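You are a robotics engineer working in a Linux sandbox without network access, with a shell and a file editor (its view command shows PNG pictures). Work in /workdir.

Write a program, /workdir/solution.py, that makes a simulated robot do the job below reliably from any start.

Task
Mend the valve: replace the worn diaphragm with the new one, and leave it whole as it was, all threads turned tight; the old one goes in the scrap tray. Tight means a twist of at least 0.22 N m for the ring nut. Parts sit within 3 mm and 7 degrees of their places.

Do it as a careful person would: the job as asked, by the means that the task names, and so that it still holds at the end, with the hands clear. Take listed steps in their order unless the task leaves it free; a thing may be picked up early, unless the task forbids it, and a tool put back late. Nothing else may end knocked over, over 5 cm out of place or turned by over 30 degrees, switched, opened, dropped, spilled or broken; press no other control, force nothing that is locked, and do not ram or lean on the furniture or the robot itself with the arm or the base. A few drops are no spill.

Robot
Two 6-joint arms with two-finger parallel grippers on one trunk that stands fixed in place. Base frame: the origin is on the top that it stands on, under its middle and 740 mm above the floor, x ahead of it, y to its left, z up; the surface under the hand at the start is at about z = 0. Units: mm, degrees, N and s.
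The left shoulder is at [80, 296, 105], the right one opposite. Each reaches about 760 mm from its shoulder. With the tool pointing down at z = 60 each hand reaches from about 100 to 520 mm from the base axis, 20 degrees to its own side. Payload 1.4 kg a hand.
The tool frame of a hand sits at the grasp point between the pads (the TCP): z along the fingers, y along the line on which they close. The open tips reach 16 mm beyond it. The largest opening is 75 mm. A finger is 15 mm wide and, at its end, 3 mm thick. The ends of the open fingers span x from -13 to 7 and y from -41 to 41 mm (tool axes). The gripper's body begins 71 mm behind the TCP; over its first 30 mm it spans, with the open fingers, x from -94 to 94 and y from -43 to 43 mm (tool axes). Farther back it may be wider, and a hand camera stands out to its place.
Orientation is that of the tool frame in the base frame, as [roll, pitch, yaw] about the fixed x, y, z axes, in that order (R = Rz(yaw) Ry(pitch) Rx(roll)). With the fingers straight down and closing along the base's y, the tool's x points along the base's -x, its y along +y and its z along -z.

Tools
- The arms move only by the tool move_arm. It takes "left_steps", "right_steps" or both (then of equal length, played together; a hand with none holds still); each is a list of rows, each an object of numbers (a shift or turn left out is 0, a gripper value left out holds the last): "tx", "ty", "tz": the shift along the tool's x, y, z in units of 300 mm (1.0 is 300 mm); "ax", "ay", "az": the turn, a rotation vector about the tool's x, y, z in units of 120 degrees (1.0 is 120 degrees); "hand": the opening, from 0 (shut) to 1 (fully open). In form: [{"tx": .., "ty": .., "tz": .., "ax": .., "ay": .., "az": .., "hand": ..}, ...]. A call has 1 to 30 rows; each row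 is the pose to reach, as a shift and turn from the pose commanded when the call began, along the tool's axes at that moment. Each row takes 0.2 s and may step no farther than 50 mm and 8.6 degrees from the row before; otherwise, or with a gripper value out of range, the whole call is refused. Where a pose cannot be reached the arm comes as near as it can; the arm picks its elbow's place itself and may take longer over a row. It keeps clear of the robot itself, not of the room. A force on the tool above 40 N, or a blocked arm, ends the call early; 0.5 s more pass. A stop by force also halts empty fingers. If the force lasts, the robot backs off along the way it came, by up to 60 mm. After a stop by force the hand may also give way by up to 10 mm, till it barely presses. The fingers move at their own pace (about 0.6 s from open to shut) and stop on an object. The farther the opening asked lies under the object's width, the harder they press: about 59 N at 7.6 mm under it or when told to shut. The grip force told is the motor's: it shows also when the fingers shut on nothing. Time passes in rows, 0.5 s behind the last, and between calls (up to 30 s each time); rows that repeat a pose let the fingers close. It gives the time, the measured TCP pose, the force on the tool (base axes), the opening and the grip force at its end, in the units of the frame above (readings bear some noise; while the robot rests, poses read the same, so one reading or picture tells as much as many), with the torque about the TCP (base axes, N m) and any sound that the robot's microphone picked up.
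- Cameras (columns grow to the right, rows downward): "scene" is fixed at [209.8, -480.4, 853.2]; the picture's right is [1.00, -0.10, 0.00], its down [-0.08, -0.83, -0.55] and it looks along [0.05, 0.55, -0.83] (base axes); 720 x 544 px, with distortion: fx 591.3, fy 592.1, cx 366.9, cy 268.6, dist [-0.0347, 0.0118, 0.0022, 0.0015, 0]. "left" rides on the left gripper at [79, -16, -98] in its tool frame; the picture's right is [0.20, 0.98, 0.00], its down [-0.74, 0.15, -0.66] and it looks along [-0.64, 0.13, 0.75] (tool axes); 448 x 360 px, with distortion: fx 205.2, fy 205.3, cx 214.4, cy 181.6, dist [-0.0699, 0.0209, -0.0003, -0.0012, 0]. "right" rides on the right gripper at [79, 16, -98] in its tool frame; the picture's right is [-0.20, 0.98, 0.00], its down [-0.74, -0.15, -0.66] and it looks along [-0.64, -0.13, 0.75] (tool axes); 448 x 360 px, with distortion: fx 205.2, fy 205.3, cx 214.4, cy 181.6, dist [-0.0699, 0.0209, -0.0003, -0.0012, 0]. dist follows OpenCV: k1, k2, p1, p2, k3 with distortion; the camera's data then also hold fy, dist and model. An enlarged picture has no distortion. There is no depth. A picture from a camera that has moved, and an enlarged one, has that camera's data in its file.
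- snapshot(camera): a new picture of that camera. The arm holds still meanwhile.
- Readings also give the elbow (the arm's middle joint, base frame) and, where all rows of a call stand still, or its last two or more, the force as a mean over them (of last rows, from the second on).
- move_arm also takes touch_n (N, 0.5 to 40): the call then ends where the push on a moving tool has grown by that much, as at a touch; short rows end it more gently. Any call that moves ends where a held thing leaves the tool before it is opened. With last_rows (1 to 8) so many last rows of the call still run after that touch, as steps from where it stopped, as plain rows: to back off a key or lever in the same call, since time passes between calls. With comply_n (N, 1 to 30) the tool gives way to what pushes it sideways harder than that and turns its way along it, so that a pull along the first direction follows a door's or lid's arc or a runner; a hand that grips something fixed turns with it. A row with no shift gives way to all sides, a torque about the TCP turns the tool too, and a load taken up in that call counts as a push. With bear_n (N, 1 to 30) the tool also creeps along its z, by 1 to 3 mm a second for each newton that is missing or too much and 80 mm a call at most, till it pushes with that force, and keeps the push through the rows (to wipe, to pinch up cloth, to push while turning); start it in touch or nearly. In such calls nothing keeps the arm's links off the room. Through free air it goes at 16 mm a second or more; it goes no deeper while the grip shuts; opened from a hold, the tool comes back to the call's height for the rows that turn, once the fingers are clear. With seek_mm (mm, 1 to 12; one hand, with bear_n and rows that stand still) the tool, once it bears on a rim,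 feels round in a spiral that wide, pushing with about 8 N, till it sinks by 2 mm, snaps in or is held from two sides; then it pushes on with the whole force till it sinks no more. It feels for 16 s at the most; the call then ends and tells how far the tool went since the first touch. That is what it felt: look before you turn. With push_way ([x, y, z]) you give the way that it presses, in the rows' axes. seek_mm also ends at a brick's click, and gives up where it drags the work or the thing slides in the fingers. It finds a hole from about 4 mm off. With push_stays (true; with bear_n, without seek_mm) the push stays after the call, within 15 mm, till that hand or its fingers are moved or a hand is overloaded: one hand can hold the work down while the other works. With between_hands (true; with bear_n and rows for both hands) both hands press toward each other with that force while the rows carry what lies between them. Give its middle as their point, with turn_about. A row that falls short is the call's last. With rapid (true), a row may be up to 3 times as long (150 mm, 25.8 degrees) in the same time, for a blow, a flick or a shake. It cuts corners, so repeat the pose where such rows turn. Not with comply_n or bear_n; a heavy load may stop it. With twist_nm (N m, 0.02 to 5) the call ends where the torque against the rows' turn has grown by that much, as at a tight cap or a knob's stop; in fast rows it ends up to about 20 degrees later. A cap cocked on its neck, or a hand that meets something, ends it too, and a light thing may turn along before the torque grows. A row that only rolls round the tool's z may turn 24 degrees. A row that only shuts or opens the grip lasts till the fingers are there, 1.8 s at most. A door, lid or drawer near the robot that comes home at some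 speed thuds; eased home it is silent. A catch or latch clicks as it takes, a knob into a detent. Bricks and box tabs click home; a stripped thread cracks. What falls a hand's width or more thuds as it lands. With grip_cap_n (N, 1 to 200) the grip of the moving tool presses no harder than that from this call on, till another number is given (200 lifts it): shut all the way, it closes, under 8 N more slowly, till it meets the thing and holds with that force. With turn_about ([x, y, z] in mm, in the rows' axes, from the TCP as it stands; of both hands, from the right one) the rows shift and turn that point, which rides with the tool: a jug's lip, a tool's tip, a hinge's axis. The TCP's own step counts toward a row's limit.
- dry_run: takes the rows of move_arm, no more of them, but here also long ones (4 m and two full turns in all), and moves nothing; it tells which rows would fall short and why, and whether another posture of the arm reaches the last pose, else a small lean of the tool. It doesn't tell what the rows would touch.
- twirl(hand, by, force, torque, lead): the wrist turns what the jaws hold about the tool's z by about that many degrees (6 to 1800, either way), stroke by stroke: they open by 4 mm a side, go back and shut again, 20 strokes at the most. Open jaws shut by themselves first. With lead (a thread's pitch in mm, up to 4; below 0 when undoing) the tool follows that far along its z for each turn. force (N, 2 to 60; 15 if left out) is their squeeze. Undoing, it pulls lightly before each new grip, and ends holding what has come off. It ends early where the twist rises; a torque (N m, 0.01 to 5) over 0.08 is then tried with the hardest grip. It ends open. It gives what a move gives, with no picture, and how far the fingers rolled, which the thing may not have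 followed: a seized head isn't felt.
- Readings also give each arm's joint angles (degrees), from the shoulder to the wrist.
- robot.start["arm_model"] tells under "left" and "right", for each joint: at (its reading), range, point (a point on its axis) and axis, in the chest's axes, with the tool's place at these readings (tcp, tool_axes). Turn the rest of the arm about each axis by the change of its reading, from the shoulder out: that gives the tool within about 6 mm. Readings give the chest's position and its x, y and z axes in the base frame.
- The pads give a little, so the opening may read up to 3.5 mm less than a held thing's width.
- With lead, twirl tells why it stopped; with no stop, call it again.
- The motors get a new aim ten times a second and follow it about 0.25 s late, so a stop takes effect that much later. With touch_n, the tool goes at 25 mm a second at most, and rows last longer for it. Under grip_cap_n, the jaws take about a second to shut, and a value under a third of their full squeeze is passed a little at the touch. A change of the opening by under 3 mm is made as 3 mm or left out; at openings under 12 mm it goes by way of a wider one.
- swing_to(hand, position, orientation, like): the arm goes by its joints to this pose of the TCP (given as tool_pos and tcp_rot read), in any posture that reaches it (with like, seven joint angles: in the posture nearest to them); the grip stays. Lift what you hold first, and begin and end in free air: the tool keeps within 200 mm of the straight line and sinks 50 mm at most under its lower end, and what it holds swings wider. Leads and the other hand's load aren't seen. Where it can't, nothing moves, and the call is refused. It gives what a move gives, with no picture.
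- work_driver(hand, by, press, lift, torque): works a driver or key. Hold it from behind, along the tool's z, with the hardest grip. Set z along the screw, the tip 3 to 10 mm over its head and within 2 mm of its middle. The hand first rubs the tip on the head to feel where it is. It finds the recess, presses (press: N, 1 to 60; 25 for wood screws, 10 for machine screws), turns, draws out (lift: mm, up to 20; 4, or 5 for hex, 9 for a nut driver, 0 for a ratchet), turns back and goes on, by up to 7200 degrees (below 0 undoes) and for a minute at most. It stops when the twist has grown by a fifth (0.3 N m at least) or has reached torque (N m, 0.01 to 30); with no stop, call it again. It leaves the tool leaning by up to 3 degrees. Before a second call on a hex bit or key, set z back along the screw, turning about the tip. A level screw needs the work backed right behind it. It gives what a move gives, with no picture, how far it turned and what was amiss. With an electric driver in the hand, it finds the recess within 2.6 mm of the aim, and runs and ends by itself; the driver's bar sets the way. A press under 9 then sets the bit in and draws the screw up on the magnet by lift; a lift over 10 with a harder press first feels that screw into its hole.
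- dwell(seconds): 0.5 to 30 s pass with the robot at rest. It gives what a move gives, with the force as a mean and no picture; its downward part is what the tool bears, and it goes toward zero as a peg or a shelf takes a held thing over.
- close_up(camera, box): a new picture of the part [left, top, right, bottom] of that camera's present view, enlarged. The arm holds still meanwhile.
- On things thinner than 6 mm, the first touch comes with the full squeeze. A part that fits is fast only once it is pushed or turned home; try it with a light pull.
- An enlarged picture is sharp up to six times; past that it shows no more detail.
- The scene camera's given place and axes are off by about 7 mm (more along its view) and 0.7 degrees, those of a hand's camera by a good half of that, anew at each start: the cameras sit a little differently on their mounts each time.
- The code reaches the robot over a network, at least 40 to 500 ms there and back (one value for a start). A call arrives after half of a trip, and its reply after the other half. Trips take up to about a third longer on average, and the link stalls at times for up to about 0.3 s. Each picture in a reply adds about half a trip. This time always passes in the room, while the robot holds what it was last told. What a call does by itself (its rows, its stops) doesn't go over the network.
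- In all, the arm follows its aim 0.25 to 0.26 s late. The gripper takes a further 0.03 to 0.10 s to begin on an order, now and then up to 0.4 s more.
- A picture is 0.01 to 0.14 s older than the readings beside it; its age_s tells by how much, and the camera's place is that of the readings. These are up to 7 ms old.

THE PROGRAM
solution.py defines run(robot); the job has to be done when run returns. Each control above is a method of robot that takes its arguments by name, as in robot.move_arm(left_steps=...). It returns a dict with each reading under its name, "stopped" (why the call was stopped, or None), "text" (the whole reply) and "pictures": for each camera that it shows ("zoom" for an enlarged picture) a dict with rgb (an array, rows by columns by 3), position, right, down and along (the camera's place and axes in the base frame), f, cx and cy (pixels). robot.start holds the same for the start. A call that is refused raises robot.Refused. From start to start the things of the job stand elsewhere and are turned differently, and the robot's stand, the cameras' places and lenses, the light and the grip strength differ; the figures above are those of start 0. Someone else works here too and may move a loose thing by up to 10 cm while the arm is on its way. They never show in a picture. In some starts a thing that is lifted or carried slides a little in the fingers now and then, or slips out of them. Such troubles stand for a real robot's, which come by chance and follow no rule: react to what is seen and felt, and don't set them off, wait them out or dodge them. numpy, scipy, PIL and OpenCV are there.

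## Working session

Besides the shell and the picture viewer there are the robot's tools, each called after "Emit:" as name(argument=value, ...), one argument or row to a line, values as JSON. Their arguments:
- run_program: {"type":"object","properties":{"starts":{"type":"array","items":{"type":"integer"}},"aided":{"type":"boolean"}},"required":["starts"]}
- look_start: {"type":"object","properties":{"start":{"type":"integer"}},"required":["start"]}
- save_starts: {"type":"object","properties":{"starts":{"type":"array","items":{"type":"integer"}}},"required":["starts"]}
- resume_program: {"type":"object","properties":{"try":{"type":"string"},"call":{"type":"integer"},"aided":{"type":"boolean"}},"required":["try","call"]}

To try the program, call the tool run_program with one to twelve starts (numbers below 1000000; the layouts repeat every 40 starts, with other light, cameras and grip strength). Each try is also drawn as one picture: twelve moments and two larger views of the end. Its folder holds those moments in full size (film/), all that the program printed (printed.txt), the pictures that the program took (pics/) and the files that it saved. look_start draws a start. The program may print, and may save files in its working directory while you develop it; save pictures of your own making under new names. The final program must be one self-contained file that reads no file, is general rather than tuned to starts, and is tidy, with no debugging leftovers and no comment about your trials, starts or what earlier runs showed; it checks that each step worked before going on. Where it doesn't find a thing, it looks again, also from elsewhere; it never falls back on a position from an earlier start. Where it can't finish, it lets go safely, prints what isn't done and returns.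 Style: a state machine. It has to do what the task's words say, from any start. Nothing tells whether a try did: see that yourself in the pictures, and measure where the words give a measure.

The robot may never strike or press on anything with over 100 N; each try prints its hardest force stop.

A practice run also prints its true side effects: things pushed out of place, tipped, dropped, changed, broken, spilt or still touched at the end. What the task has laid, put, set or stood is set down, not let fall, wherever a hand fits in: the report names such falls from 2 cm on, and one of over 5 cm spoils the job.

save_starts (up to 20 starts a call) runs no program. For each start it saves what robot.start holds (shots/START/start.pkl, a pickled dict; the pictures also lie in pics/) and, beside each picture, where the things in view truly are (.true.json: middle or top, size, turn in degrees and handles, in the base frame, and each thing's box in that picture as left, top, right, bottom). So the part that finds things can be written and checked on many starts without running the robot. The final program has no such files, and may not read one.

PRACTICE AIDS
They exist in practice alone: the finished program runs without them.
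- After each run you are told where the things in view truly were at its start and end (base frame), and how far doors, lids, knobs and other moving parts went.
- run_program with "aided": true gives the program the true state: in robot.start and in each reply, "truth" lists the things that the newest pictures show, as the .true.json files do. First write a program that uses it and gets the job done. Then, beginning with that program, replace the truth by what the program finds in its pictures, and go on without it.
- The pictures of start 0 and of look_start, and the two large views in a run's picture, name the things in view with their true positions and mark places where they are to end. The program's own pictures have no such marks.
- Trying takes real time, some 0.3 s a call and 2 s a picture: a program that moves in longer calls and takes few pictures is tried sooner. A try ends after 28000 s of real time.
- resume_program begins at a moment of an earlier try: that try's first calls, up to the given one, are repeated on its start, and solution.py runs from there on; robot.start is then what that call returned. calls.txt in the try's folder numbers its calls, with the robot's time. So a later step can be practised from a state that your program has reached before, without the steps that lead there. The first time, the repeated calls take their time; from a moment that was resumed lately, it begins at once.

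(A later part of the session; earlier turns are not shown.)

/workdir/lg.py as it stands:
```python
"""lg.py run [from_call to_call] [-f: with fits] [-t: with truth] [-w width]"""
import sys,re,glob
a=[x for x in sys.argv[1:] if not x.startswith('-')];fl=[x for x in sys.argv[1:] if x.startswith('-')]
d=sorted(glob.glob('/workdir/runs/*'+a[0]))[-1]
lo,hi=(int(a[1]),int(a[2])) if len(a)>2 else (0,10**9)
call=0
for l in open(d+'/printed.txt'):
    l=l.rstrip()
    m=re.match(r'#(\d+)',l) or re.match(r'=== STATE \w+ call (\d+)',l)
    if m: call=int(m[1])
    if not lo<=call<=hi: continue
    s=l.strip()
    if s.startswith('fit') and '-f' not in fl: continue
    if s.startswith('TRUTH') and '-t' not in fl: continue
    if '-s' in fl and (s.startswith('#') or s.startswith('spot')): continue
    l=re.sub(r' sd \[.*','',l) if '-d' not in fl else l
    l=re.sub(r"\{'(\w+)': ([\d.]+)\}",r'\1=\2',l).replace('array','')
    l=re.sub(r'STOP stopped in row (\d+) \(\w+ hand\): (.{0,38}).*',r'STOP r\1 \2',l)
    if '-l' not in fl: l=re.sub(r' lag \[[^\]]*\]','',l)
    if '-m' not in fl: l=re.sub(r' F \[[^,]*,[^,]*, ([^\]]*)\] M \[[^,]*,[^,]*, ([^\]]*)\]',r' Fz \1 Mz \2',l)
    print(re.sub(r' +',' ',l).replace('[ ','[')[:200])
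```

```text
#292 [403] r roll<pull_up<tighten n1 : at [ 309.3 -193.4   83. ] lag [ 2.4  1.3  0.9  0.1  0.  -1.6] F [-3.6, -1.7, 0.0] M [0.16, 0.14, 0.43] w 53.6 g 29.2  
#293 [404] r roll<pull_up<tighten n1 : at [ 309.4 -193.3   83. ] lag [ 2.3  1.2  0.9  0.1 -0.2 -1.2] F [-3.3, -2.2, -0.1] M [0.19, 0.09, 0.48] w 53.6 g 28.8  
#294 [405] r open<release<where n1 : at [ 309.  -192.6   83.3] lag [ 2.7  0.5  0.6 -0.   0.1  1.9] F [-0.6, 1.1, 0.3] M [0.01, -0.03, 0.02] w 71.6 g 0.1  
#295 [406] r roll<release<where n1 : at [ 308.  -192.8   84.1] lag [ 3.7  0.7 -0.2  0.  -0.1  1.1] F [-6.3, -3.0, -2.7] M [0.03, -0.04, 0.09] w 71.6 g 0.2  
     fit 108 measure  n 304 inl 0.95 x [-0.44 -0.63  0.37  0.13  0.19 -0.24] sd [0.13 0.11 0.23 0.16 0.23 0.11]
     fit 109 measure  n 146 inl 0.82 x [-0.69 -0.03 -3.04 -0.23  0.15  0.  ] sd [0.19 0.09 0.33 0.88 1.24 0.01]
     note nut [ 308.64 -192.96   62.96] 0.2723673469320576
#298 [407] r roll<release<straddled n1 : at [ 308.6 -191.9   83.8] lag [ 2.5  0.4 -0.2 -0.   0.   1.1] F [-1.9, -0.7, -1.3] M [0.01, 0.01, 0.03] w 71.6 g 0.0  
#299 [409] r go<straddled<__exit__ n9 : at [ 309.8 -192.7  179.3] lag [-0.3  0.1  4.7  0.5 -0.9  1.6] F [2.1, 1.8, -0.2] M [0.0, 0.0, 0.04] w 71.6 g 0.1  
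Done: ring nut tight
=== STATE WITHDRAW call 299 real 706 error [('right', array([ 0.8,  7.2, -0.2,  0.1,  0.7,  0.3])), ('left', array([ 0. ,  0. , -1.9, -0.1,  0.8,  0. ]))]
#300 [413] r go<cross<go_home n15 : at [ 165.2 -454.3  187.7] lag [ 4.2 -1.7  2.3 -0.1  0.5  0.8] F [1.7, 0.3, 0.6] M [-0.02, 0.03, -0.02] w 71.6 g 0.1  
Done: hands clear

start 104: the program ran to its end; ended at 273 s after 186 calls; force stops 2, the hardest at 42 N; side effects: none; picture: runs/023_start104/film.png
truly, at the start (base frame, mm): new diaphragm middle [142.0, 46.0, 13.0], turned 56.0 degrees; air cylinder middle [310.0, 200.0, 107.0], turned -90.0 degrees; ring nut middle [310.0, 200.0, 72.0], turned -90.0 degrees; scrap tray top [256.0, -90.0, 4.0], turned -106.0 degrees; leaflet middle [590.0, 214.0, 133.0], turned -109.0 degrees; scrap tray middle [256.0, -90.0, 16.0], turned -106.0 degrees
truly, at the end (base frame, mm): new diaphragm middle [309.0, 200.0, 75.0], turned 108.0 degrees; valve piston middle [297.0, 52.0, 15.0], turned -114.0 degrees; return spring middle [297.0, 52.0, 36.0], turned -114.0 degrees; air cylinder middle [299.0, 351.0, 37.0], turned -52.0 degrees; ring nut middle [298.0, 350.0, 9.0], turned 37.0 degrees; worn diaphragm middle [255.0, -89.0, 17.0], turned -131.0 degrees; scrap tray top [256.0, -90.0, 4.0], turned -106.0 degrees; leaflet middle [590.0, 214.0, 133.0], turned -109.0 degrees; scrap tray middle [256.0, -90.0, 16.0], turned -106.0 degrees
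64 measure  n 347 inl 0.97 x [-0.3   0.09 -0.51 -0.03 -0.17  0.03] sd [0.15 0.09 0.23 0.13 0.23 0.12]
     note seated miss [-0.62  0.09  0.08 -0.25  0.82  0.09]
        TRUTH new diaphragm ([309.0, 200.0, 75.0], 0) 108.0
#176 [248] l open<let_go<fit n1 : at [308.9 201.   86.4] lag [-0.7  0.4 -1.8 -0.1  1.1  0.2] F [1.1, -0.3, 6.6] M [0.23, 0.07, -0.06] w 27.4 g 0.1  
#177 [250] l shift<let_go<fit n4 : at [308.7 200.8  87.9] lag [-0.5  0.6 36.2 -1.  -1.5  0.3] F [-2.0, 1.5, -25.7] M [-0.23, -0.24, 0.03] w 27.4 g 0.1  
Trouble: the left arm was stopped: fell short
#179 [256] l open<recover n1 : at [309.1 201.3  88. ] lag [-0.4 -0.5  2.9 -0.6 -0.8 -0. ] F [0.3, -0.9, -24.2] M [-0.04, -0.35, -0.06] w 27.7 g 0.1  
#180 [257] l shift<recover n7 : at [310.7 200.1  86. ] lag [-2.   0.7 74.9 -1.7 -3.5  0.2] F [2.5, 0.1, -0.3] M [-0.29, -0.19, 0.07] w 27.7 g 0.1 STOP stopped in row 4 (left hand): the force on the tool passed its limit at 42 N (the readings are from after the stop); the commanded pose is now the measured one ['stops so far: 1, the hardest at 42 N']
=== STATE FIT_DIAPHRAGM call 180 real 419 error [('left', array([ 2.6,  5. , -1.8,  2.3,  2.6, -0.1])), ('right', array([-0. ,  0. ,  0.2, -4.2, -1.5,  0. ]))]
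Trouble: the new diaphragm cannot be reached
#182 [263] l open<recover n1 : at [310.5 200.2  85.9] lag [ 0.1 -0.1  3.1 -0.5 -1.   0. ] F [2.1, 0.0, -0.8] M [0.03, 0.04, 0.02] w 27.7 g 0.1  ['stops so far: 1, the hardest at 42 N']
#183 [265] l shift<recover n7 : at [311.6 199.7  85. ] lag [-1.   0.4 73.9 -1.9 -4.5  0. ] F [2.7, -0.2, -0.9] M [-0.21, -0.2, 0.05] w 27.7 g 0.0 STOP stopped in row 6 (left hand): the force on the tool passed its limit at 41 N (the readings are from after the stop); the commanded pose is now the measured one ['stops so far: 2, the hardest at 42 N']
=== STATE FIT_DIAPHRAGM call 183 real 427 error [('left', array([ 2.6,  5. , -1.8,  2.3,  2.6, -0.1])), ('right', array([-0. ,  0. ,  0.2, -4.2, -1.5,  0. ]))]
Trouble: the new diaphragm cannot be reached
#185 [270] l open<recover n1 : at [311.5 199.8  85. ] lag [ 0.1 -0.1  3.  -0.4 -0.9  0. ] F [2.0, -1.5, -1.7] M [0.02, 0.07, -0.01] w 27.7 g 0.1  ['stops so far: 2, the hardest at 42 N']
#186 [272] l shift<recover n7 : at [311.1 200.2 152.8] lag [ 0.5 -0.5  5.2 -0.5 -1.1  0. ] F [-1.3, -0.1, -2.2] M [-0.02, 0.0, 0.0] w 66.4 g 0.1  ['stops so far: 2, the hardest at 42 N']
Not done: new diaphragm fitted; piston and spring fitted; air cylinder fitted; ring nut tight; hands clear

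start 105: the program ran to its end; ended at 412 s after 301 calls; force stops 0; side effects: none; picture: runs/023_start105/film.png
truly, at the start (base frame, mm): new diaphragm middle [413.0, -33.0, 13.0], turned 11.0 degrees; air cylinder middle [310.0, 100.0, 107.0], turned -90.0 degrees; ring nut middle [310.0, 100.0, 72.0], turned -90.0 degrees; scrap tray top [246.0, -177.0, 4.0], turned 49.0 degrees; scrap tray middle [246.0, -177.0, 16.0], turned 49.0 degrees; leaflet middle [643.0, 40.0, 133.0], turned -85.0 degrees
truly, at the end (base frame, mm): air cylinder middle [309.0, 100.0, 107.0], turned -89.0 degrees; ring nut middle [310.0, 100.0, 72.0], turned -56.0 degrees; worn diaphragm middle [244.0, -174.0, 17.0], turned -119.0 degrees; scrap tray top [246.0, -178.0, 4.0], turned 49.0 degrees; scrap tray middle [246.0, -178.0, 16.0], turned 49.0 degrees
.05] w 71.8 g 0.0  
#287 [395] l settle<grip<pull_up n1 : at [310.9 102.4  81.3] lag [-0.9  3.   0.9 -0.1 -0.1 -1. ] F [3.5, -3.4, 2.1] M [0.08, 0.1, -0.05] w 71.6 g 0.1  
#288 [396] l settle<grip<pull_up n1 : at [310.9 102.5  81.2] lag [-0.1  3.7  0.9 -0.1 -0.1 -1. ] F [3.2, -3.6, 1.4] M [0.15, 0.0, -0.06] w 71.6 g 0.0  
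#289 [398] l grip<grip<pull_up n1 {'grip_cap_n': 32}: at [311.1 103.8  81.1] lag [-0.2  1.6  0.8 -0.3 -0.1 -1.1] F [3.0, -3.8, 3.0] M [0.32, -0.05, -0.02] w 53.0 g 30.9  
#290 [398] l roll<pull_up<tighten n1 : at [311.1 103.7  81.1] lag [-0.2  1.7  0.8 -0.1  0.1 -2.8] F [3.6, -4.6, 2.7] M [0.47, -0.03, 0.15] w 53.2 g 30.5  
#291 [399] l roll<pull_up<tighten n1 : at [310.5 103.8  81.1] lag [ 0.4  1.6  0.8 -0.2 -0.2 -2.7] F [-3.5, 0.0, -0.9] M [0.73, -0.21, 0.39] w 53.0 g 30.8  
#292 [400] l roll<pull_up<tighten n1 : at [310.8 103.6  81.1] lag [ 0.1  1.8  0.8  0.1  0.  -1.5] F [-0.4, -2.1, 1.0] M [0.7, -0.14, 0.34] w 53.0 g 30.3  
#293 [400] l roll<pull_up<tighten n1 : at [310.3 103.1  81.1] lag [ 0.6  2.3  0.8  0.1  0.2 -1.1] F [-0.2, -2.6, 0.5] M [0.52, -0.13, 0.47] w 53.0 g 29.9  
#294 [401] l roll<pull_up<tighten n1 : at [310.  102.8  81.1] lag [ 0.9  2.6  0.8  0.   0.1 -1.5] F [0.2, -2.8, 0.3] M [0.39, -0.01, 0.52] w 53.0 g 30.3  
#295 [402] l open<release<where n1 : at [311.2 105.1  81.2] lag [-0.3  0.3  0.7  0.2  0.2  2.2] F [0.4, -1.0, 0.3] M [0.01, -0.01, 0.1] w 72.1 g 0.0  
#296 [403] l roll<release<where n1 : at [311.3 107.7  80.9] lag [-0.5 -2.2  1.   0.  -0.1  1.2] F [-2.5, 3.1, -0.5] M [-0.02, -0.02, 0.06] w 72.1 g 0.0  
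     fit 103 measure  n 277 inl 0.82 x [-1.45 -0.82  0.44  0.08  0.15 -0.38] sd [0.18 0.16 0.27 0.26 0.32 0.13]
     fit 104 measure  n 146 inl 0.92 x [-0.11  0.21 -3.08 -0.03  0.05  0.  ] sd [0.2  0.08 0.31 0.82 1.08 0.01]
     note nut [311.72 103.6   62.92] 0.06409185495248645
#299 [404] l roll<release<straddled n1 : at [312.9 108.4  80.6] lag [-0.8 -2.   0.9  0.1  0.   1.4] F [0.2, 0.5, 0.2] M [0.0, 0.02, 0.07] w 72.1 g 0.2  
#300 [407] l go<straddled<__exit__ n9 : at [310.3 105.7 177.1] lag [ 1.5 -2.4  6.9 -0.8 -1.5  1.2] F [0.2, -0.3, -0.8] M [0.0, 0.02, -0.01] w 72.1 g 0.2  
Done: ring nut tight
=== STATE WITHDRAW call 300 real 678 error [('left', array([ 1.2,  4.5, -0.8,  0.6, -0.8,  0.1])), ('right', array([0., 0., 0., 0., 0., 0.]))]
#301 [412] l go<cross<go_home n22 : at [174.8 457.9 188.1] lag [-5.7 -2.2  1.9  0.1  0.6  1. ] F [1.9, -1.5, -0.7] M [0.06, -0.02, 0.04] w 72.1 g 0.1  
Done: hands clear

start 106: the program ran to its end; ended at 496 s after 297 calls; force stops 0; side effects: none; picture: runs/023_start106/film.png
truly, at the start (base frame, mm): new diaphragm middle [219.0, -188.0, 13.0], turned 29.0 degrees; air cylinder middle [310.0, -150.0, 107.0], turned -90.0 degrees; ring nut middle [310.0, -150.0, 72.0], turned -90.0 degrees; scrap tray top [329.0, -343.0, 4.0], turned 158.0 degrees; scrap tray middle [329.0, -343.0, 16.0], turned 158.0 degrees; leaflet middle [540.0, -222.0, 133.0], turned -96.0 degrees
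truly, at the end (base frame, mm): air cylinder middle [310.0, -150.0, 107.0], turned -89.0 degrees; ring nut middle [310.0, -150.0, 72.0], turned -61.0 degrees; worn diaphragm middle [331.0, -345.0, 17.0], turned -129.0 degrees; scrap tray top [329.0, -343.0, 4.0], turned 158.0 degrees; scrap tray middle [329.0, -343.0, 16.0], turned 158.0 degrees
 32}: at [ 309.3 -148.3   84.2] lag [ 0.6 -0.6  0.4  0.   0.1 -1.1] F [2.5, 2.2, 2.2] M [-0.19, -0.13, -0.07] w 53.4 g 27.7  
#284 [478] r roll<pull_up<tighten n1 : at [ 309.2 -148.9   84.2] lag [ 0.7  0.   0.4  0.2 -0.  -2.7] F [-1.8, -1.0, -0.7] M [0.07, 0.06, 0.13] w 53.4 g 28.2  
#285 [479] r roll<pull_up<tighten n1 : at [ 309.3 -148.5   84.1] lag [ 0.6 -0.4  0.5 -0.1  0.1 -1.6] F [-4.1, -2.0, -0.2] M [-0.12, -0.08, 0.15] w 53.4 g 27.9  
#286 [480] r roll<pull_up<tighten n1 : at [ 309.8 -148.4   84.1] lag [ 0.1 -0.5  0.5 -0.1  0.2 -1. ] F [-1.5, -1.4, 0.5] M [0.06, 0.02, 0.23] w 53.1 g 33.2  
#287 [481] r roll<pull_up<tighten n1 : at [ 309.7 -148.5   84.1] lag [ 0.2 -0.4  0.5 -0.1  0.2 -2.5] F [-3.2, -3.7, -0.2] M [0.24, 0.31, 0.43] w 53.1 g 33.8  
#288 [482] r roll<pull_up<tighten n1 : at [ 309.7 -148.6   84.1] lag [ 0.2 -0.3  0.5 -0.1  0.1 -1.3] F [-2.5, -1.8, 0.6] M [0.1, 0.17, 0.47] w 53.1 g 33.6  
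#289 [483] r roll<pull_up<tighten n1 : at [ 309.8 -148.5   84. ] lag [ 0.1 -0.4  0.6 -0.   0.2 -1.4] F [-1.8, -1.5, -0.3] M [0.1, 0.07, 0.48] w 53.1 g 33.5  
#290 [484] r roll<pull_up<tighten n1 : at [ 309.7 -148.5   84. ] lag [ 0.2 -0.4  0.6 -0.1  0.2 -1.3] F [-2.3, -1.5, -0.8] M [0.14, 0.13, 0.55] w 53.1 g 33.5  
#291 [486] r open<release<where n1 : at [ 308.8 -147.    83.9] lag [ 1.1 -1.9  0.7 -0.1  0.2  2.5] F [-2.8, -0.2, -1.9] M [0.06, -0.06, 0.03] w 72.0 g 0.1  
#292 [487] r roll<release<where n1 : at [ 307.4 -148.7   84.1] lag [ 2.5 -0.2  0.5  0.2 -0.5  1.4] F [-3.9, -1.4, -1.6] M [0.02, -0.07, 0.04] w 72.0 g 0.2  
     fit 105 measure  n 292 inl 0.88 x [-0.68 -0.35  0.25  0.1   0.19 -0.16] sd [0.17 0.14 0.29 0.2  0.3  0.12]
     fit 106 measure  n 144 inl 0.88 x [-0.29  0.05 -2.5  -0.32 -0.09 -0.  ] sd [0.19 0.09 0.37 1.01 1.31 0.01]
     note nut [ 308.71 -148.68   63.5 ] 0.3365650004987082
#295 [489] r roll<release<straddled n1 : at [ 308.1 -148.3   83.9] lag [ 2.3 -0.2  0.5  0.2 -0.3  0.9] F [-3.3, -1.4, -0.8] M [0.01, -0.04, 0.01] w 72.0 g 0.1  
#296 [492] r go<straddled<__exit__ n9 : at [ 308.  -147.5  179.3] lag [ 1.  -1.1  4.7  0.6 -1.1  1.1] F [4.0, 1.7, 2.9] M [0.0, 0.05, -0.04] w 72.0 g 0.1  
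Done: ring nut tight
=== STATE WITHDRAW call 296 real 796 error [('right', array([ 1.9,  4.5,  1.2, -0.3, -1. ,  0.5])), ('left', array([ 0. , -0. , -1.8,  1.2,  1.7, -0. ]))]
#297 [496] r go<cross<go_home n17 : at [ 164.2 -453.   188.3] lag [ 4.8 -2.9  1.7 -0.  -0.2  1. ] F [0.8, 1.5, -1.6] M [-0.02, 0.01, -0.05] w 72.0 g 0.0  
Done: hands clear

start 107: the program ran to its end; ended at 429 s after 297 calls; force stops 0; side effects: none; picture: runs/023_start107/film.png
truly, at the start (base frame, mm): new diaphragm middle [365.0, -350.0, 13.0], turned -71.0 degrees; air cylinder middle [310.0, -150.0, 107.0], turned -90.0 degrees; ring nut middle [310.0, -150.0, 72.0], turned -90.0 degrees; scrap tray top [370.0, -480.0, 4.0], turned -90.0 degrees; scrap tray middle [370.0, -480.0, 16.0], turned -90.0 degrees; leaflet middle [649.0, -178.0, 133.0], turned -84.0 degrees
truly, at the end (base frame, mm): air cylinder middle [311.0, -150.0, 107.0], turned -90.0 degrees; ring nut middle [310.0, -150.0, 72.0], turned -62.0 degrees; worn diaphragm middle [368.0, -482.0, 17.0], turned -152.0 degrees; scrap tray top [370.0, -480.0, 4.0], turned -90.0 degrees; scrap tray middle [370.0, -480.0, 16.0], turned -90.0 degrees
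3] w 52.8 g 26.1 STOP stopped in row 18 (right hand): the torque grew by the amount asked; the commanded pose is now the measured one 
#284 [412] r open<release<grip n1 : at [ 312.2 -154.6   83.7] lag [-1.9 -0.4 -0.8 -0.1  0.1 -2.2] F [-2.2, -0.7, -0.4] M [0.02, 0.02, -0.1] w 72.0 g 0.1  
#285 [414] r roll<release<grip n5 : at [ 314.7 -155.5   84.1] lag [-4.4  0.5 -1.2 -0.1  0.2 -1.1] F [3.9, 0.9, 0.2] M [0.02, 0.01, -0.04] w 72.0 g 0.0  
#286 [415] r settle<grip<pull_up n1 : at [ 311.4 -154.1   82.3] lag [-3.9  0.2 -0.1  0.1 -0.3 -1.5] F [0.3, 0.2, -0.5] M [0.01, -0.08, 0.06] w 72.0 g 0.2  
#287 [416] r grip<grip<pull_up n1 {'grip_cap_n': 32}: at [ 310.8 -153.9   82.3] lag [-2.4 -0.  -0.1 -0.1 -0.4 -1. ] F [0.7, -0.6, -0.1] M [0.02, 0.03, 0.0] w 53.6 g 27.9  
#288 [417] r roll<pull_up<tighten n1 : at [ 310.9 -153.8   82.3] lag [-2.5 -0.1 -0.1 -0.1 -0.3 -2.7] F [1.1, -1.1, 0.9] M [0.25, 0.24, 0.25] w 53.6 g 27.7  
#289 [418] r roll<pull_up<tighten n1 : at [ 310.9 -154.6   82.4] lag [-2.5  0.7 -0.2  0.  -0.2 -2.3] F [-1.0, -1.9, -0.3] M [0.0, 0.0, 0.46] w 53.6 g 28.1  
#290 [419] r roll<pull_up<tighten n1 : at [ 311.4 -154.    82.3] lag [-3.   0.1 -0.1  0.   0.3 -1.6] F [5.6, 2.0, -0.8] M [0.14, 0.31, 0.52] w 53.6 g 28.2  
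#291 [420] r open<release<where n1 : at [ 309.9 -152.7   82.3] lag [-1.5 -1.2 -0.1  0.   0.2  1.8] F [1.7, 1.0, 0.2] M [0.0, 0.0, 0.09] w 71.6 g 0.1  
#292 [421] r roll<release<where n1 : at [ 309.  -153.2   82.2] lag [-0.6 -0.7  0.   0.1  0.1  1.3] F [-0.4, -0.7, -0.3] M [-0.03, -0.01, 0.03] w 71.6 g 0.1  
     fit 98 measure  n 288 inl 0.92 x [-0.13 -0.77 -0.    0.07 -0.03  0.06] sd [0.15 0.13 0.3  0.19 0.27 0.12]
     fit 99 measure  n 147 inl 0.78 x [-0.22  0.11 -2.56 -0.4   0.07  0.  ] sd [0.22 0.11 0.34 0.98 1.25 0.01]
     note nut [ 310.17 -154.27   63.44] 0.4069654281797132
#295 [422] r roll<release<straddled n1 : at [ 309.  -152.1   82.3] lag [-0.4 -0.9 -0.1  0.1  0.   1.3] F [-0.9, 1.0, -0.4] M [0.02, -0.01, -0.05] w 71.6 g 0.0  
#296 [425] r go<straddled<__exit__ n9 : at [ 310.6 -153.4  180.3] lag [-0.2 -0.7  3.7  0.2 -0.9  1. ] F [-0.1, 0.0, -1.6] M [0.02, -0.04, 0.02] w 71.6 g 0.2  
Done: ring nut tight
=== STATE WITHDRAW call 296 real 677 error [('right', array([ 0.8, -1.4, -0.4, -1.6, -1.6,  0.6])), ('left', array([ 0. ,  0. , -2.8, -0. ,  0.8,  0. ]))]
#297 [429] r go<cross<go_home n17 : at [ 164.6 -452.3  189.8] lag [ 4.3 -3.3  0.2  0.3  0.3  1.3] F [1.1, 0.1, 1.3] M [0.01, -0.01, -0.03] w 71.6 g 0.1  
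Done: hands clear

start 108: the program ran to its end; ended at 508 s after 298 calls; force stops 0; side effects: none; picture: runs/023_start108/film.png
truly, at the start (base frame, mm): new diaphragm middle [346.0, -276.0, 13.0], turned -119.0 degrees; air cylinder middle [260.0, -100.0, 107.0], turned -90.0 degrees; ring nut middle [260.0, -100.0, 72.0], turned -90.0 degrees; scrap tray top [320.0, -430.0, 4.0], turned -90.0 degrees; leaflet middle [536.0, -168.0, 133.0], turned -91.0 degrees; scrap tray middle [320.0, -430.0, 16.0], turned -90.0 degrees
truly, at the end (base frame, mm): air cylinder middle [260.0, -101.0, 107.0], turned -85.0 degrees; ring nut middle [260.0, -100.0, 72.0], turned -58.0 degrees; worn diaphragm middle [321.0, -431.0, 17.0], turned -159.0 degrees; scrap tray top [320.0, -430.0, 4.0], turned -90.0 degrees; scrap tray middle [320.0, -430.0, 16.0], turned -90.0 degrees
1.3 STOP stopped in row 19 (right hand): the torque grew by the amount asked; the commanded pose is now the measured one 
#285 [487] r open<release<grip n1 : at [ 259.1 -105.6   84.5] lag [ 0.1 -0.1 -1.5 -0.1  0.  -1.6] F [-1.2, -1.2, -0.9] M [0.05, 0.04, -0.1] w 71.8 g 0.0  
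#286 [489] r roll<release<grip n5 : at [ 260.9 -105.3   85.1] lag [-1.7 -0.4 -2.1 -0.1  0.  -1.5] F [0.7, 1.8, 0.2] M [-0.09, -0.01, -0.1] w 71.8 g 0.0  
#287 [490] r grip<grip<pull_up n1 {'grip_cap_n': 32}: at [ 260.6 -105.7   85.1] lag [-1.4 -0.  -2.1  0.2  0.  -1.1] F [0.7, -0.6, 0.2] M [-0.16, -0.14, -0.05] w 53.5 g 29.5  
#288 [491] r roll<pull_up<tighten n1 : at [ 261.2 -106.6   84.9] lag [-2.   0.9 -1.9  0.1 -0.  -2.6] F [-0.4, 0.6, -0.5] M [-0.04, 0.0, 0.17] w 53.5 g 29.0  
#289 [492] r roll<pull_up<tighten n1 : at [ 261.5 -106.9   84.9] lag [-2.3  1.2 -1.9 -0.   0.  -2.8] F [-0.3, -1.2, 1.3] M [0.1, 0.15, 0.34] w 53.5 g 28.9  
#290 [494] r roll<pull_up<tighten n1 : at [ 261.4 -106.8   84.9] lag [-2.   1.  -1.8 -0.1 -0.1 -1.6] F [1.0, -1.8, -0.1] M [0.12, 0.11, 0.46] w 53.5 g 29.2  
#291 [495] r roll<pull_up<tighten n1 : at [ 261.2 -106.7   84.9] lag [-1.8  0.9 -1.8 -0.1  0.1 -1.5] F [0.0, -1.7, -0.2] M [0.08, 0.31, 0.49] w 53.5 g 29.0  
#292 [496] r open<release<where n1 : at [ 258.8 -105.5   85.2] lag [ 0.5 -0.3 -2.1  0.3 -0.   2. ] F [-2.6, -1.8, -0.6] M [-0.03, -0.06, 0.1] w 71.4 g 0.1  
#293 [497] r roll<release<where n1 : at [ 258.1 -105.8   85.4] lag [ 1.2 -0.1 -2.3 -0.1 -0.   1.4] F [-1.1, -1.0, -1.0] M [0.01, -0.01, 0.08] w 71.4 g 0.1  
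     fit 110 measure  n 272 inl 0.85 x [ 0.64 -0.84  0.43  0.08 -0.14 -0.34] sd [0.19 0.21 0.35 0.33 0.35 0.14]
     fit 111 measure  n 144 inl 0.91 x [-0.07  0.03 -2.74 -0.03 -0.24 -0.  ] sd [0.2  0.1  0.37 0.93 1.31 0.01]
     note nut [ 260.51 -105.61   63.26] 0.2405139430611384
#296 [499] r roll<release<straddled n1 : at [ 257.3 -104.6   85.1] lag [ 1.5 -0.4 -2.4 -0.  -0.   1.2] F [2.4, 0.8, 0.6] M [0.01, 0.01, 0.04] w 71.4 g 0.1  
#297 [502] r go<straddled<__exit__ n9 : at [ 263.1 -104.7  180.4] lag [-2.5 -0.9  3.6  0.6 -0.9  1.1] F [-0.2, -0.7, -3.9] M [0.04, -0.05, 0.02] w 71.4 g 0.1  
Done: ring nut tight
=== STATE WITHDRAW call 297 real 817 error [('right', array([ 0.1,  4.2, -1.8, -2. , -3.4,  0.7])), ('left', array([-0. , -0. , -1.3,  1.2, -0.4, -0. ]))]
#298 [508] r go<cross<go_home n24 : at [ 162.  -452.2  188.2] lag [ 7.2 -3.5  1.8 -0.3 -0.   1.4] F [0.6, 1.4, -2.3] M [-0.05, 0.05, -0.05] w 71.4 g 0.1  
Done: hands clear

start 109: the program ran to its end; ended at 477 s after 289 calls; force stops 0; side effects: none; picture: runs/023_start109/film.png
truly, at the start (base frame, mm): new diaphragm middle [218.0, 84.0, 13.0], turned 136.0 degrees; air cylinder middle [310.0, 200.0, 107.0], turned -90.0 degrees; ring nut middle [310.0, 200.0, 72.0], turned -90.0 degrees; leaflet middle [593.0, 240.0, 133.0], turned -108.0 degrees; scrap tray middle [214.0, -72.0, 16.0], turned 0.0 degrees
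truly, at the end (base frame, mm): air cylinder middle [310.0, 200.0, 107.0], turned -92.0 degrees; ring nut middle [310.0, 200.0, 72.0], turned -6.0 degrees; worn diaphragm middle [213.0, -70.0, 17.0], turned -135.0 degrees; scrap tray middle [214.0, -72.0, 16.0], turned 0.0 degrees
58] l settle<grip<pull_up n1 : at [309.3 210.1  83.2] lag [ 4.9 -0.9 -0.7  0.  -0.1 -0.8] F [-3.9, 0.4, -1.4] M [-0.05, -0.01, -0.03] w 71.6 g 0.0  
#276 [459] l settle<grip<pull_up n1 : at [309.9 209.6  82.2] lag [ 4.4 -0.8  0.4  0.  -0.3 -0.9] F [-3.6, 0.7, -1.0] M [-0.07, -0.02, -0.01] w 71.6 g 0.0  
#277 [461] l grip<grip<pull_up n1 {'grip_cap_n': 32}: at [310.3 208.7  82.5] lag [ 2.5  0.4 -0.1  0.4 -0.4 -1.1] F [-3.1, 1.5, 0.1] M [-0.21, -0.07, -0.07] w 54.0 g 27.9  
#278 [462] l roll<pull_up<tighten n1 : at [310.3 208.5  82.5] lag [ 2.5  0.6 -0.1  0.4 -0.2 -2.2] F [-2.6, 0.1, -0.2] M [0.17, -0.01, 0.08] w 54.0 g 26.9  
#279 [463] l roll<pull_up<tighten n1 : at [309.6 208.1  82.4] lag [ 3.2  1.   0.  -0.  -0.2 -1.5] F [-5.6, 2.0, 0.2] M [-0.04, -0.08, 0.17] w 54.0 g 27.1  
#280 [464] l roll<pull_up<tighten n1 : at [309.7 207.8  82.4] lag [ 2.8  1.2  0.  -0.  -0.2 -2.8] F [-3.1, 0.2, 0.1] M [0.09, -0.03, 0.45] w 54.0 g 26.9  
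#281 [465] l roll<pull_up<tighten n1 : at [310.2 207.5  82.4] lag [ 2.3  1.5  0.   0.  -0.  -1.6] F [-3.5, 0.6, -0.5] M [0.22, -0.04, 0.44] w 54.0 g 27.3  
#282 [466] l roll<pull_up<tighten n1 : at [310.8 207.9  82.4] lag [ 1.7  1.1  0.   0.   0.1 -0.6] F [-5.5, 1.5, 0.6] M [0.0, -0.01, 0.5] w 53.8 g 33.9  
#283 [467] l open<release<where n1 : at [312.1 209.3  81.8] lag [ 0.4 -0.3  0.6  0.1  0.   1.9] F [-1.3, 1.8, -1.0] M [-0.06, 0.01, 0.09] w 71.6 g 0.0  
#284 [468] l roll<release<where n1 : at [311.  210.3  82.1] lag [ 1.4 -1.3  0.3 -0.2 -0.   1.2] F [-6.0, 2.5, -3.2] M [0.01, -0.07, 0.06] w 71.6 g 0.2  
     fit 96 measure  n 302 inl 0.90 x [-0.84 -0.23  0.61  0.09  0.12 -0.05] sd [0.14 0.12 0.23 0.18 0.26 0.11]
     fit 97 measure  n 144 inl 0.94 x [-0.25 -0.   -2.54 -0.07  0.05  0.  ] sd [0.16 0.08 0.29 0.85 1.19 0.01]
     note nut [310.93 209.04  63.46] 0.0827367556970481
#287 [471] l roll<release<straddled n1 : at [312.2 210.3  81.6] lag [ 1.  -0.9  0.2 -0.1  0.1  1.6] F [-2.7, 1.8, -1.0] M [-0.03, -0.01, 0.03] w 71.6 g 0.0  
#288 [473] l go<straddled<__exit__ n9 : at [311.9 208.9 180.2] lag [-0.6 -0.1  3.8 -0.2 -0.7  1.3] F [-0.8, 0.5, -3.4] M [-0.06, -0.05, -0.07] w 71.6 g 0.0  
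Done: ring nut tight
=== STATE WITHDRAW call 288 real 734 error [('left', array([ 1.3,  7.2,  0.1,  0.4, -2.1, -0.3])), ('right', array([-0. ,  0. ,  0.5, -1. , -0.3,  0. ]))]
#289 [477] l go<cross<go_home n14 : at [173.3 457.8 189.3] lag [-4.1 -1.8  0.7 -0.6  0.2  0.7] F [0.1, -0.4, -0.8] M [0.02, -0.02, -0.02] w 71.6 g 0.1  
Done: hands clear

start 110: the program ran to its end; ended at 527 s after 297 calls; force stops 0; side effects: none; picture: runs/023_start110/film.png
truly, at the start (base frame, mm): new diaphragm middle [251.0, 59.0, 13.0], turned 116.0 degrees; air cylinder middle [310.0, 200.0, 107.0], turned -90.0 degrees; ring nut middle [310.0, 200.0, 72.0], turned -90.0 degrees; scrap tray top [370.0, -130.0, 4.0], turned -90.0 degrees; scrap tray middle [370.0, -130.0, 16.0], turned -90.0 degrees; leaflet middle [584.0, 189.0, 133.0], turned -96.0 degrees
truly, at the end (base frame, mm): air cylinder middle [311.0, 200.0, 107.0], turned -89.0 degrees; ring nut middle [310.0, 200.0, 72.0], turned -62.0 degrees; scrap tray middle [370.0, -130.0, 16.0], turned -90.0 degrees
6 g 31.2  
#283 [507] l roll<pull_up<tighten n1 : at [311.3 203.1  82.1] lag [-1.   0.1  0.8  0.1 -0.2 -2.8] F [0.2, -2.6, -0.9] M [0.44, 0.0, 0.12] w 53.3 g 31.2  
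#284 [508] l roll<pull_up<tighten n1 : at [311.  202.7  82.1] lag [-0.7  0.5  0.8 -0.  -0.  -1.7] F [-1.7, -1.9, 0.1] M [0.46, -0.04, 0.18] w 53.3 g 30.3  
#285 [509] l roll<pull_up<tighten n1 : at [310.8 202.5  81.9] lag [-0.5  0.7  1.   0.1  0.  -1.3] F [-4.2, -0.8, -0.4] M [0.37, -0.06, 0.21] w 53.3 g 31.0  
#286 [510] l roll<pull_up<tighten n1 : at [311.  202.9  81.8] lag [-0.7  0.3  1.1  0.   0.1 -1.3] F [-2.1, -1.6, 0.5] M [0.46, -0.11, 0.35] w 53.3 g 30.7  
#287 [512] l roll<pull_up<tighten n1 : at [310.9 202.5  81.8] lag [-0.6  0.7  1.1  0.1  0.1 -1.5] F [-0.8, -0.3, -0.4] M [0.39, -0.07, 0.32] w 53.3 g 30.6  
#288 [512] l roll<pull_up<tighten n1 : at [310.9 202.4  81.8] lag [-0.6  0.8  1.1  0.1  0.1 -1.1] F [-2.1, -1.5, -0.6] M [0.4, 0.02, 0.4] w 53.3 g 31.3  
#289 [514] l roll<pull_up<tighten n1 : at [310.7 202.6  81.8] lag [-0.4  0.6  1.1 -0.   0.1 -1.6] F [-3.7, 0.2, 0.8] M [0.23, -0.08, 0.45] w 53.6 g 30.9  
#290 [515] l roll<pull_up<tighten n1 : at [310.8 202.5  81.7] lag [-0.5  0.7  1.2  0.2  0.  -1.4] F [-3.1, 1.9, 0.2] M [0.1, 0.1, 0.57] w 53.6 g 30.8  
#291 [516] l open<release<where n1 : at [311.2 204.5  81.8] lag [-0.9 -1.3  1.1  0.1  0.   2.2] F [-1.4, 1.6, -1.1] M [-0.04, -0.03, 0.09] w 72.5 g 0.0  
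#292 [517] l roll<release<where n1 : at [310.2 205.5  81.9] lag [ 0.1 -2.3  1.  -0.1 -0.1  1.5] F [-1.8, 1.6, -1.8] M [-0.02, -0.03, 0.09] w 72.5 g 0.1  
     fit 100 measure  n 301 inl 0.95 x [-0.57  0.04  0.25  0.08  0.08 -0.08] sd [0.14 0.12 0.22 0.16 0.26 0.1 ]
     fit 101 measure  n 145 inl 0.89 x [-0.21  0.04 -2.84  0.33 -0.1  -0.  ] sd [0.17 0.08 0.28 0.82 1.15 0.01]
     note nut [310.52 202.56  63.16] 0.34499592352078673
#295 [520] l roll<release<straddled n1 : at [310.6 205.2  81.7] lag [ 0.2 -1.9  1.  -0.1 -0.   1.5] F [-1.6, 0.9, -1.1] M [-0.03, -0.03, -0.03] w 72.5 g 0.1  
#296 [523] l go<straddled<__exit__ n9 : at [311.2 203.  179.7] lag [-0.5 -0.6  4.3 -0.4 -1.   1. ] F [3.1, -0.8, 0.0] M [0.02, 0.02, -0.05] w 72.5 g 0.0  
Done: ring nut tight
=== STATE WITHDRAW call 296 real 794 error [('left', array([ 1.5,  2.6,  0.2,  1.2, -1. ,  0.1])), ('right', array([-0. ,  0. ,  1.2, -3.6, -0.6,  0. ]))]
#297 [527] l go<cross<go_home n15 : at [172.7 457.7 190.1] lag [-3.7 -1.9 -0.1 -0.1 -0.3  0.7] F [1.2, 2.1, 2.0] M [-0.01, 0.02, -0.04] w 72.5 g 0.1  
Done: hands clear

start 111: the program ran to its end; ended at 266 s after 141 calls; force stops 0; side effects: none; picture: runs/023_start111/film.png
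truly, at the start (base frame, mm): new diaphragm middle [206.0, -68.0, 13.0], turned 0.0 degrees; air cylinder middle [310.0, 200.0, 107.0], turned -90.0 degrees; ring nut middle [310.0, 200.0, 72.0], turned -90.0 degrees; scrap tray top [203.0, 49.0, 4.0], turned 27.0 degrees; leaflet middle [594.0, 269.0, 133.0], turned -73.0 degrees; scrap tray middle [203.0, 49.0, 16.0], turned 27.0 degrees
truly, at the end (base frame, mm): new diaphragm middle [206.0, -68.0, 13.0], turned 0.0 degrees; air cylinder middle [310.0, 200.0, 107.0], turned -101.0 degrees; ring nut middle [310.0, 200.0, 78.0], turned -42.0 degrees; scrap tray top [203.0, 49.0, 4.0], turned 27.0 degrees; scrap tray middle [203.0, 49.0, 16.0], turned 27.0 degrees; leaflet middle [594.0, 269.0, 133.0], turned -73.0 degrees
4.2] M [-0.03, -0.06, -0.02] w 66.3 g 0.2  
#130 [246] l go<cross<travel n3 : at [303.4 208.1 180.6] lag [ 3.  -1.   3.4 -0.4 -1.7  0.1] F [-1.1, 0.8, -3.2] M [0.0, 0.01, 0.04] w 66.3 g 0.1  
     fit 51 measure  n 302 inl 0.98 x [ 0.01  0.51  0.96 -0.06 -0.05  0.15] sd [0.17 0.12 0.35 0.2  0.3  0.11]
#132 [250] l go<pick<fetch n12 {'touch_n': 15}: at [307.7 205.9 124.6] lag [-1.3  1.3 -2.6  0.1 -0.2  0.1] F [3.0, -1.8, 2.0] M [0.01, 0.02, 0.03] w 66.3 g 0.0  
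     fit 52 measure  n 321 inl 0.98 x [ 0.13 -0.06 -0.69  0.04 -0.07  0.01] sd [0.14 0.1  0.25 0.16 0.22 0.1 ]
#134 [253] l shift<pick<fetch n4 {'touch_n': 15}: at [306.5 206.3 109.4] lag [-1.3  2.1 -1.8  0.  -0.3  0.1] F [0.1, -0.7, 0.7] M [-0.01, 0.03, 0.0] w 66.3 g 0.0  
        TRUTH air cylinder ([309.0, 200.0, 107.0], 0) -100.0
#135 [256] l grip<pick<fetch n1 {'grip_cap_n': 25}: at [306.7 206.4 109.3] lag [-1.4  2.  -1.7  0.2  0.2  0.1] F [2.3, -2.5, 2.0] M [0.05, 0.06, 0.03] w 36.0 g 21.7  
        TRUTH air cylinder ([309.0, 201.0, 113.0], 0) -100.0
#136 [258] l shift<glide<pick n5 {'touch_n': 20}: at [306.3 207.2 115.8] lag [-0.8  1.7 10.6  0.1 -0.   0.1] F [-2.9, -0.2, -12.1] M [0.1, 0.09, 0.03] w 36.0 g 22.2  
#137 [260] l shift<glide<pick n6 {'touch_n': 20}: at [304.6 207.9 122.5] lag [ 2.  -0.3 19.1 -0.8 -2.9  0.1] F [-2.8, -1.5, -21.5] M [0.13, 0.16, -0.02] w 36.0 g 27.6  
        TRUTH air cylinder ([311.0, 200.0, 111.0], 0) -101.0
#138 [262] l shift<glide<pick n8 {'touch_n': 20}: at [306.2 207.3 140.1] lag [ 1.8 -0.5 16.3 -1.  -2.7  0. ] F [1.6, -1.6, 1.5] M [0.0, -0.05, 0.01] w 36.3 g 25.3 STOP stopped in row 8 (left hand): the force on the tool changed by as much as was asked; the commanded pose now lies on the row's line, as far along as the tool got 
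Trouble: the left arm was stopped: stopped in row 8 (left hand): the force on the tool changed by as much as was asked; the commanded pose now lies on the row's line, as far along as the tool got
        TRUTH air cylinder ([310.0, 200.0, 107.0], 0) -101.0
#140 [264] l open<recover n1 : at [305.8 207.3 139.7] lag [ 0.7 -0.1  3.4 -0.4 -1.   0.1] F [2.2, -0.6, 1.0] M [-0.02, 0.02, 0.03] w 66.3 g 0.0  
#141 [266] l shift<recover n3 : at [302.5 207.6 156.8] lag [ 3.9 -0.4  6.2 -0.5 -1.3  0.2] F [-4.7, 1.8, -2.3] M [-0.02, -0.1, 0.0] w 66.3 g 0.0  
Not done: air cylinder taken off; piston and spring taken out; worn diaphragm in the scrap tray; new diaphragm fitted; piston and spring fitted; air cylinder fitted; ring nut tight; hands clear
```

```bash
cd /workdir; for r in 101 111; do python3 lg.py 023_start$r -t | awk '/STATE UNDO/,/STATE LIFT_CYL/' | grep -E "note|TRUTH ring|is_free|roll<undo" | tail -19 | cut -c1-130; echo; done; for r in 100 102 103 105 106 107 108 109 110; do echo $r $(python3 lg.py 023_start$r -s | grep -E "note rise|Trouble" | awk '{printf "%.1f ", $3}'); done
```

```text
#100 [148] r shift<is_free<undo n3 : at [210.5 -97.4 87.5] Fz 1.3 Mz -0.12 w 53.7 g 21.4
 note rise 0.5
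 TRUTH ring nut ([210.0, -100.0, 78.0], 0) 142.0
#102 [151] r roll<undo<<lambda> n6 : at [209.4 -96.1 87.7] Fz 3.1 Mz -0.1 w 53.7 g 22.2
#103 [153] r shift<is_free<undo n3 : at [208.5 -97.1 88.2] Fz -11.6 Mz -0.08 w 53.7 g 22.1
#104 [154] r shift<is_free<undo n3 : at [208.6 -96. 87.7] Fz 2.5 Mz -0.03 w 53.7 g 21.3
 note rise 0.5
#109 [163] r roll<undo<<lambda> n6 : at [210.8 -97.1 88.4] Fz 0.2 Mz -0.11 w 53.7 g 22.0
#110 [164] r shift<is_free<undo n3 : at [210.4 -97.4 89.2] Fz -9.3 Mz -0.06 w 53.7 g 21.6
#111 [166] r shift<is_free<undo n3 : at [211.1 -96.4 88.7] Fz 1.9 Mz -0.08 w 53.7 g 22.1
 note rise 0.7999999999999972
 TRUTH ring nut ([210.0, -100.0, 79.0], 1) 0.0
#113 [169] r roll<undo<<lambda> n6 : at [208.6 -96.6 89.3] Fz 0.1 Mz -0.06 w 53.7 g 21.7
 TRUTH ring nut ([209.0, -103.0, 86.0], 1) 0.0
#114 [170] r shift<is_free<undo n3 : at [207.6 -99.6 97. ] Fz -3.0 Mz -0.05 w 53.7 g 21.8
 TRUTH ring nut ([209.0, -103.0, 79.0], 1) 0.0
#115 [172] r shift<is_free<undo n3 : at [207.7 -99. 89.5] Fz 1.8 Mz -0.07 w 53.7 g 21.9
 note rise 7.700000000000003
 TRUTH ring nut ([210.0, -100.0, 78.0], 0) 0.0

#87 [167] l shift<is_free<undo n3 : at [313. 205.2 90.8] Fz 3.5 Mz -0.09 w 53.1 g 24.0
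 note rise 0.6000000000000085
 TRUTH ring nut ([310.0, 200.0, 78.0], 0) 120.0
#89 [170] l roll<undo<<lambda> n6 : at [310.7 207.1 88.1] Fz 1.2 Mz -0.07 w 52.8 g 24.0
#90 [172] l shift<is_free<undo n3 : at [309.1 206.9 88.7] Fz -10.3 Mz -0.11 w 52.8 g 23.9
#91 [174] l shift<is_free<undo n3 : at [310.4 206.4 88.3] Fz 3.9 Mz -0.07 w 52.8 g 23.0
 note rise 0.5999999999999943
#96 [184] l roll<undo<<lambda> n6 : at [311.8 205.8 92.2] Fz 3.7 Mz -0.09 w 53.4 g 25.6
#97 [185] l shift<is_free<undo n3 : at [311.4 206.1 92.6] Fz -8.0 Mz -0.03 w 53.4 g 25.6
#98 [187] l shift<is_free<undo n3 : at [312.7 205.5 92. ] Fz 6.5 Mz -0.06 w 53.4 g 25.2
 note rise 0.4000000000000057
 TRUTH ring nut ([310.0, 200.0, 78.0], 1) -30.0
#100 [190] l roll<undo<<lambda> n6 : at [310.9 205.9 89.9] Fz 0.9 Mz -0.05 w 53.4 g 24.7
 TRUTH ring nut ([307.0, 201.0, 85.0], 1) -30.0
#101 [192] l shift<is_free<undo n3 : at [307.2 206. 96.6] Fz -3.1 Mz -0.06 w 53.4 g 25.3
 TRUTH ring nut ([307.0, 201.0, 79.0], 1) -30.0
#102 [193] l shift<is_free<undo n3 : at [307.6 205.3 90.8] Fz 3.4 Mz 0.01 w 53.4 g 24.3
 note rise 6.700000000000003
 TRUTH ring nut ([310.0, 200.0, 78.0], 0) -30.0

100 0.9 0.5 0.9 9.6
102 0.5 1.1 0.2 0.8 6.5
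103 0.9 0.4 0.8 5.7
105 0.9 0.5 0.9 9.3 0.0 0.0
106 0.4 0.6 0.5 0.7 8.5
107 0.4 0.8 0.6 0.7 9.2
108 0.8 0.5 0.5 10.1
109 0.7 0.8 0.2 0.5 7.6
110 0.6 0.6 0.9 5.8
```

```bash
cd /workdir && python3 lg.py 023_start104 160 177 -t | cut -c1-150; for r in 100 102 103 105 106 107 108 109 110; do echo $r $(python3 lg.py 023_start$r | grep -E "open<let_go<fit" | head -1| cut -c1-120); done
```

```text
#160 [232] l shift<pick<fetch n4 touch_n=15: at [132.8 36.1 30.2] Fz 3.5 Mz 0.01 w 30.0 g 0.1
 TRUTH new diaphragm ([142.0, 46.0, 13.0], 1) 56.0
#161 [233] l settle<pick<fetch n1 : at [131.6 38.8 27.7] Fz 1.3 Mz -0.04 w 30.0 g 0.0
 TRUTH new diaphragm ([141.0, 46.0, 13.0], 1) 53.0
#162 [235] l grip<pick<fetch n1 grip_cap_n=25: at [131. 38.4 27.9] Fz 1.5 Mz -0.01 w 12.9 g 17.2
 TRUTH new diaphragm ([139.0, 51.0, 38.0], 1) 53.0
#163 [236] l shift<pick<fetch n4 : at [130.3 43.5 52.8] Fz -1.0 Mz 0.04 w 12.9 g 17.1
 TRUTH new diaphragm ([139.0, 50.0, 39.0], 1) 53.0
 note hold [0.45 0.99] [0. 0.21 0.46 0.09 -0.16 0. ]
 TRUTH new diaphragm ([303.0, 202.0, 100.0], 1) 107.0
#165 [240] l go<cross<travel n13 : at [303.6 203. 112.1] Fz -3.6 Mz 0.1 w 13.2 g 24.2
 TRUTH new diaphragm ([308.0, 201.0, 98.0], 2) 108.0
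#166 [240] l go<cross<travel n1 : at [307.8 201.6 110. ] Fz 1.1 Mz 0.01 w 13.2 g 23.5
 note hold [0.23 0.99] [-0.42 0.05 -1.19 0.09 0.05 -0. ]
 TRUTH new diaphragm ([310.0, 200.0, 90.0], 2) 108.0
#169 [242] l settle<fit<<lambda> n3 : at [309.4 200.6 102.3] Fz 0.2 Mz -0.03 w 13.2 g 23.7
 TRUTH new diaphragm ([309.0, 200.0, 86.0], 2) 108.0
#170 [244] l settle<fit<<lambda> n3 : at [309.3 200.7 98.8] Fz 1.4 Mz -0.02 w 13.2 g 23.6
#171 [245] l settle<fit<<lambda> n3 : at [308.8 200.8 98.8] Fz 2.2 Mz -0.02 w 13.2 g 23.1
 note hold [0.94 0.93] [0. 0. 0. 0. -0. 0.]
 TRUTH new diaphragm ([309.0, 200.0, 75.0], 2) 108.0
#174 [247] l shift<glide<fit n5 touch_n=12: at [308.4 201.2 87. ] Fz 6.7 Mz -0.01 w 13.2 g 23.3
 note seated miss [-0.62 0.09 0.08 -0.25 0.82 0.09]
 TRUTH new diaphragm ([309.0, 200.0, 75.0], 0) 108.0
#176 [248] l open<let_go<fit n1 : at [308.9 201. 86.4] Fz 6.6 Mz -0.06 w 27.4 g 0.1
#177 [250] l shift<let_go<fit n4 : at [308.7 200.8 87.9] Fz -25.7 Mz 0.03 w 27.4 g 0.1
Trouble: the left arm was stopped: fell short
100 #178 [323] l open<let_go<fit n1 : at [307.4 199.5 87.6] Fz 1.7 Mz 0.0 w 27.6 g 0.1
102 #179 [279] l open<let_go<fit n1 : at [307.5 105.3 87.7] Fz 4.5 Mz -0.02 w 29.9 g 0.0
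103 #183 [246] r open<let_go<fit n1 : at [307.1 -193.9 87.1] Fz 4.5 Mz -0.04 w 29.2 g 0.1
105 #187 [249] l open<let_go<fit n1 : at [309.6 104.7 86.7] Fz 0.5 Mz 0.06 w 28.0 g 0.2
106 #178 [293] r open<let_go<fit n1 : at [307.3 -149.3 88.4] Fz 0.2 Mz 0.01 w 30.0 g 0.1
107 #184 [258] r open<let_go<fit n1 : at [309.3 -155. 86.9] Fz 6.6 Mz -0.03 w 29.2 g 0.0
108 #177 [296] r open<let_go<fit n1 : at [258. -107.9 86.5] Fz 6.2 Mz 0.05 w 27.3 g 0.0
109 #177 [287] l open<let_go<fit n1 : at [309. 209.2 86.5] Fz 7.3 Mz 0.11 w 28.1 g 0.0
110 #177 [313] l open<let_go<fit n1 : at [309. 203.7 86.6] Fz 0.5 Mz -0.07 w 28.1 g 0.2
```

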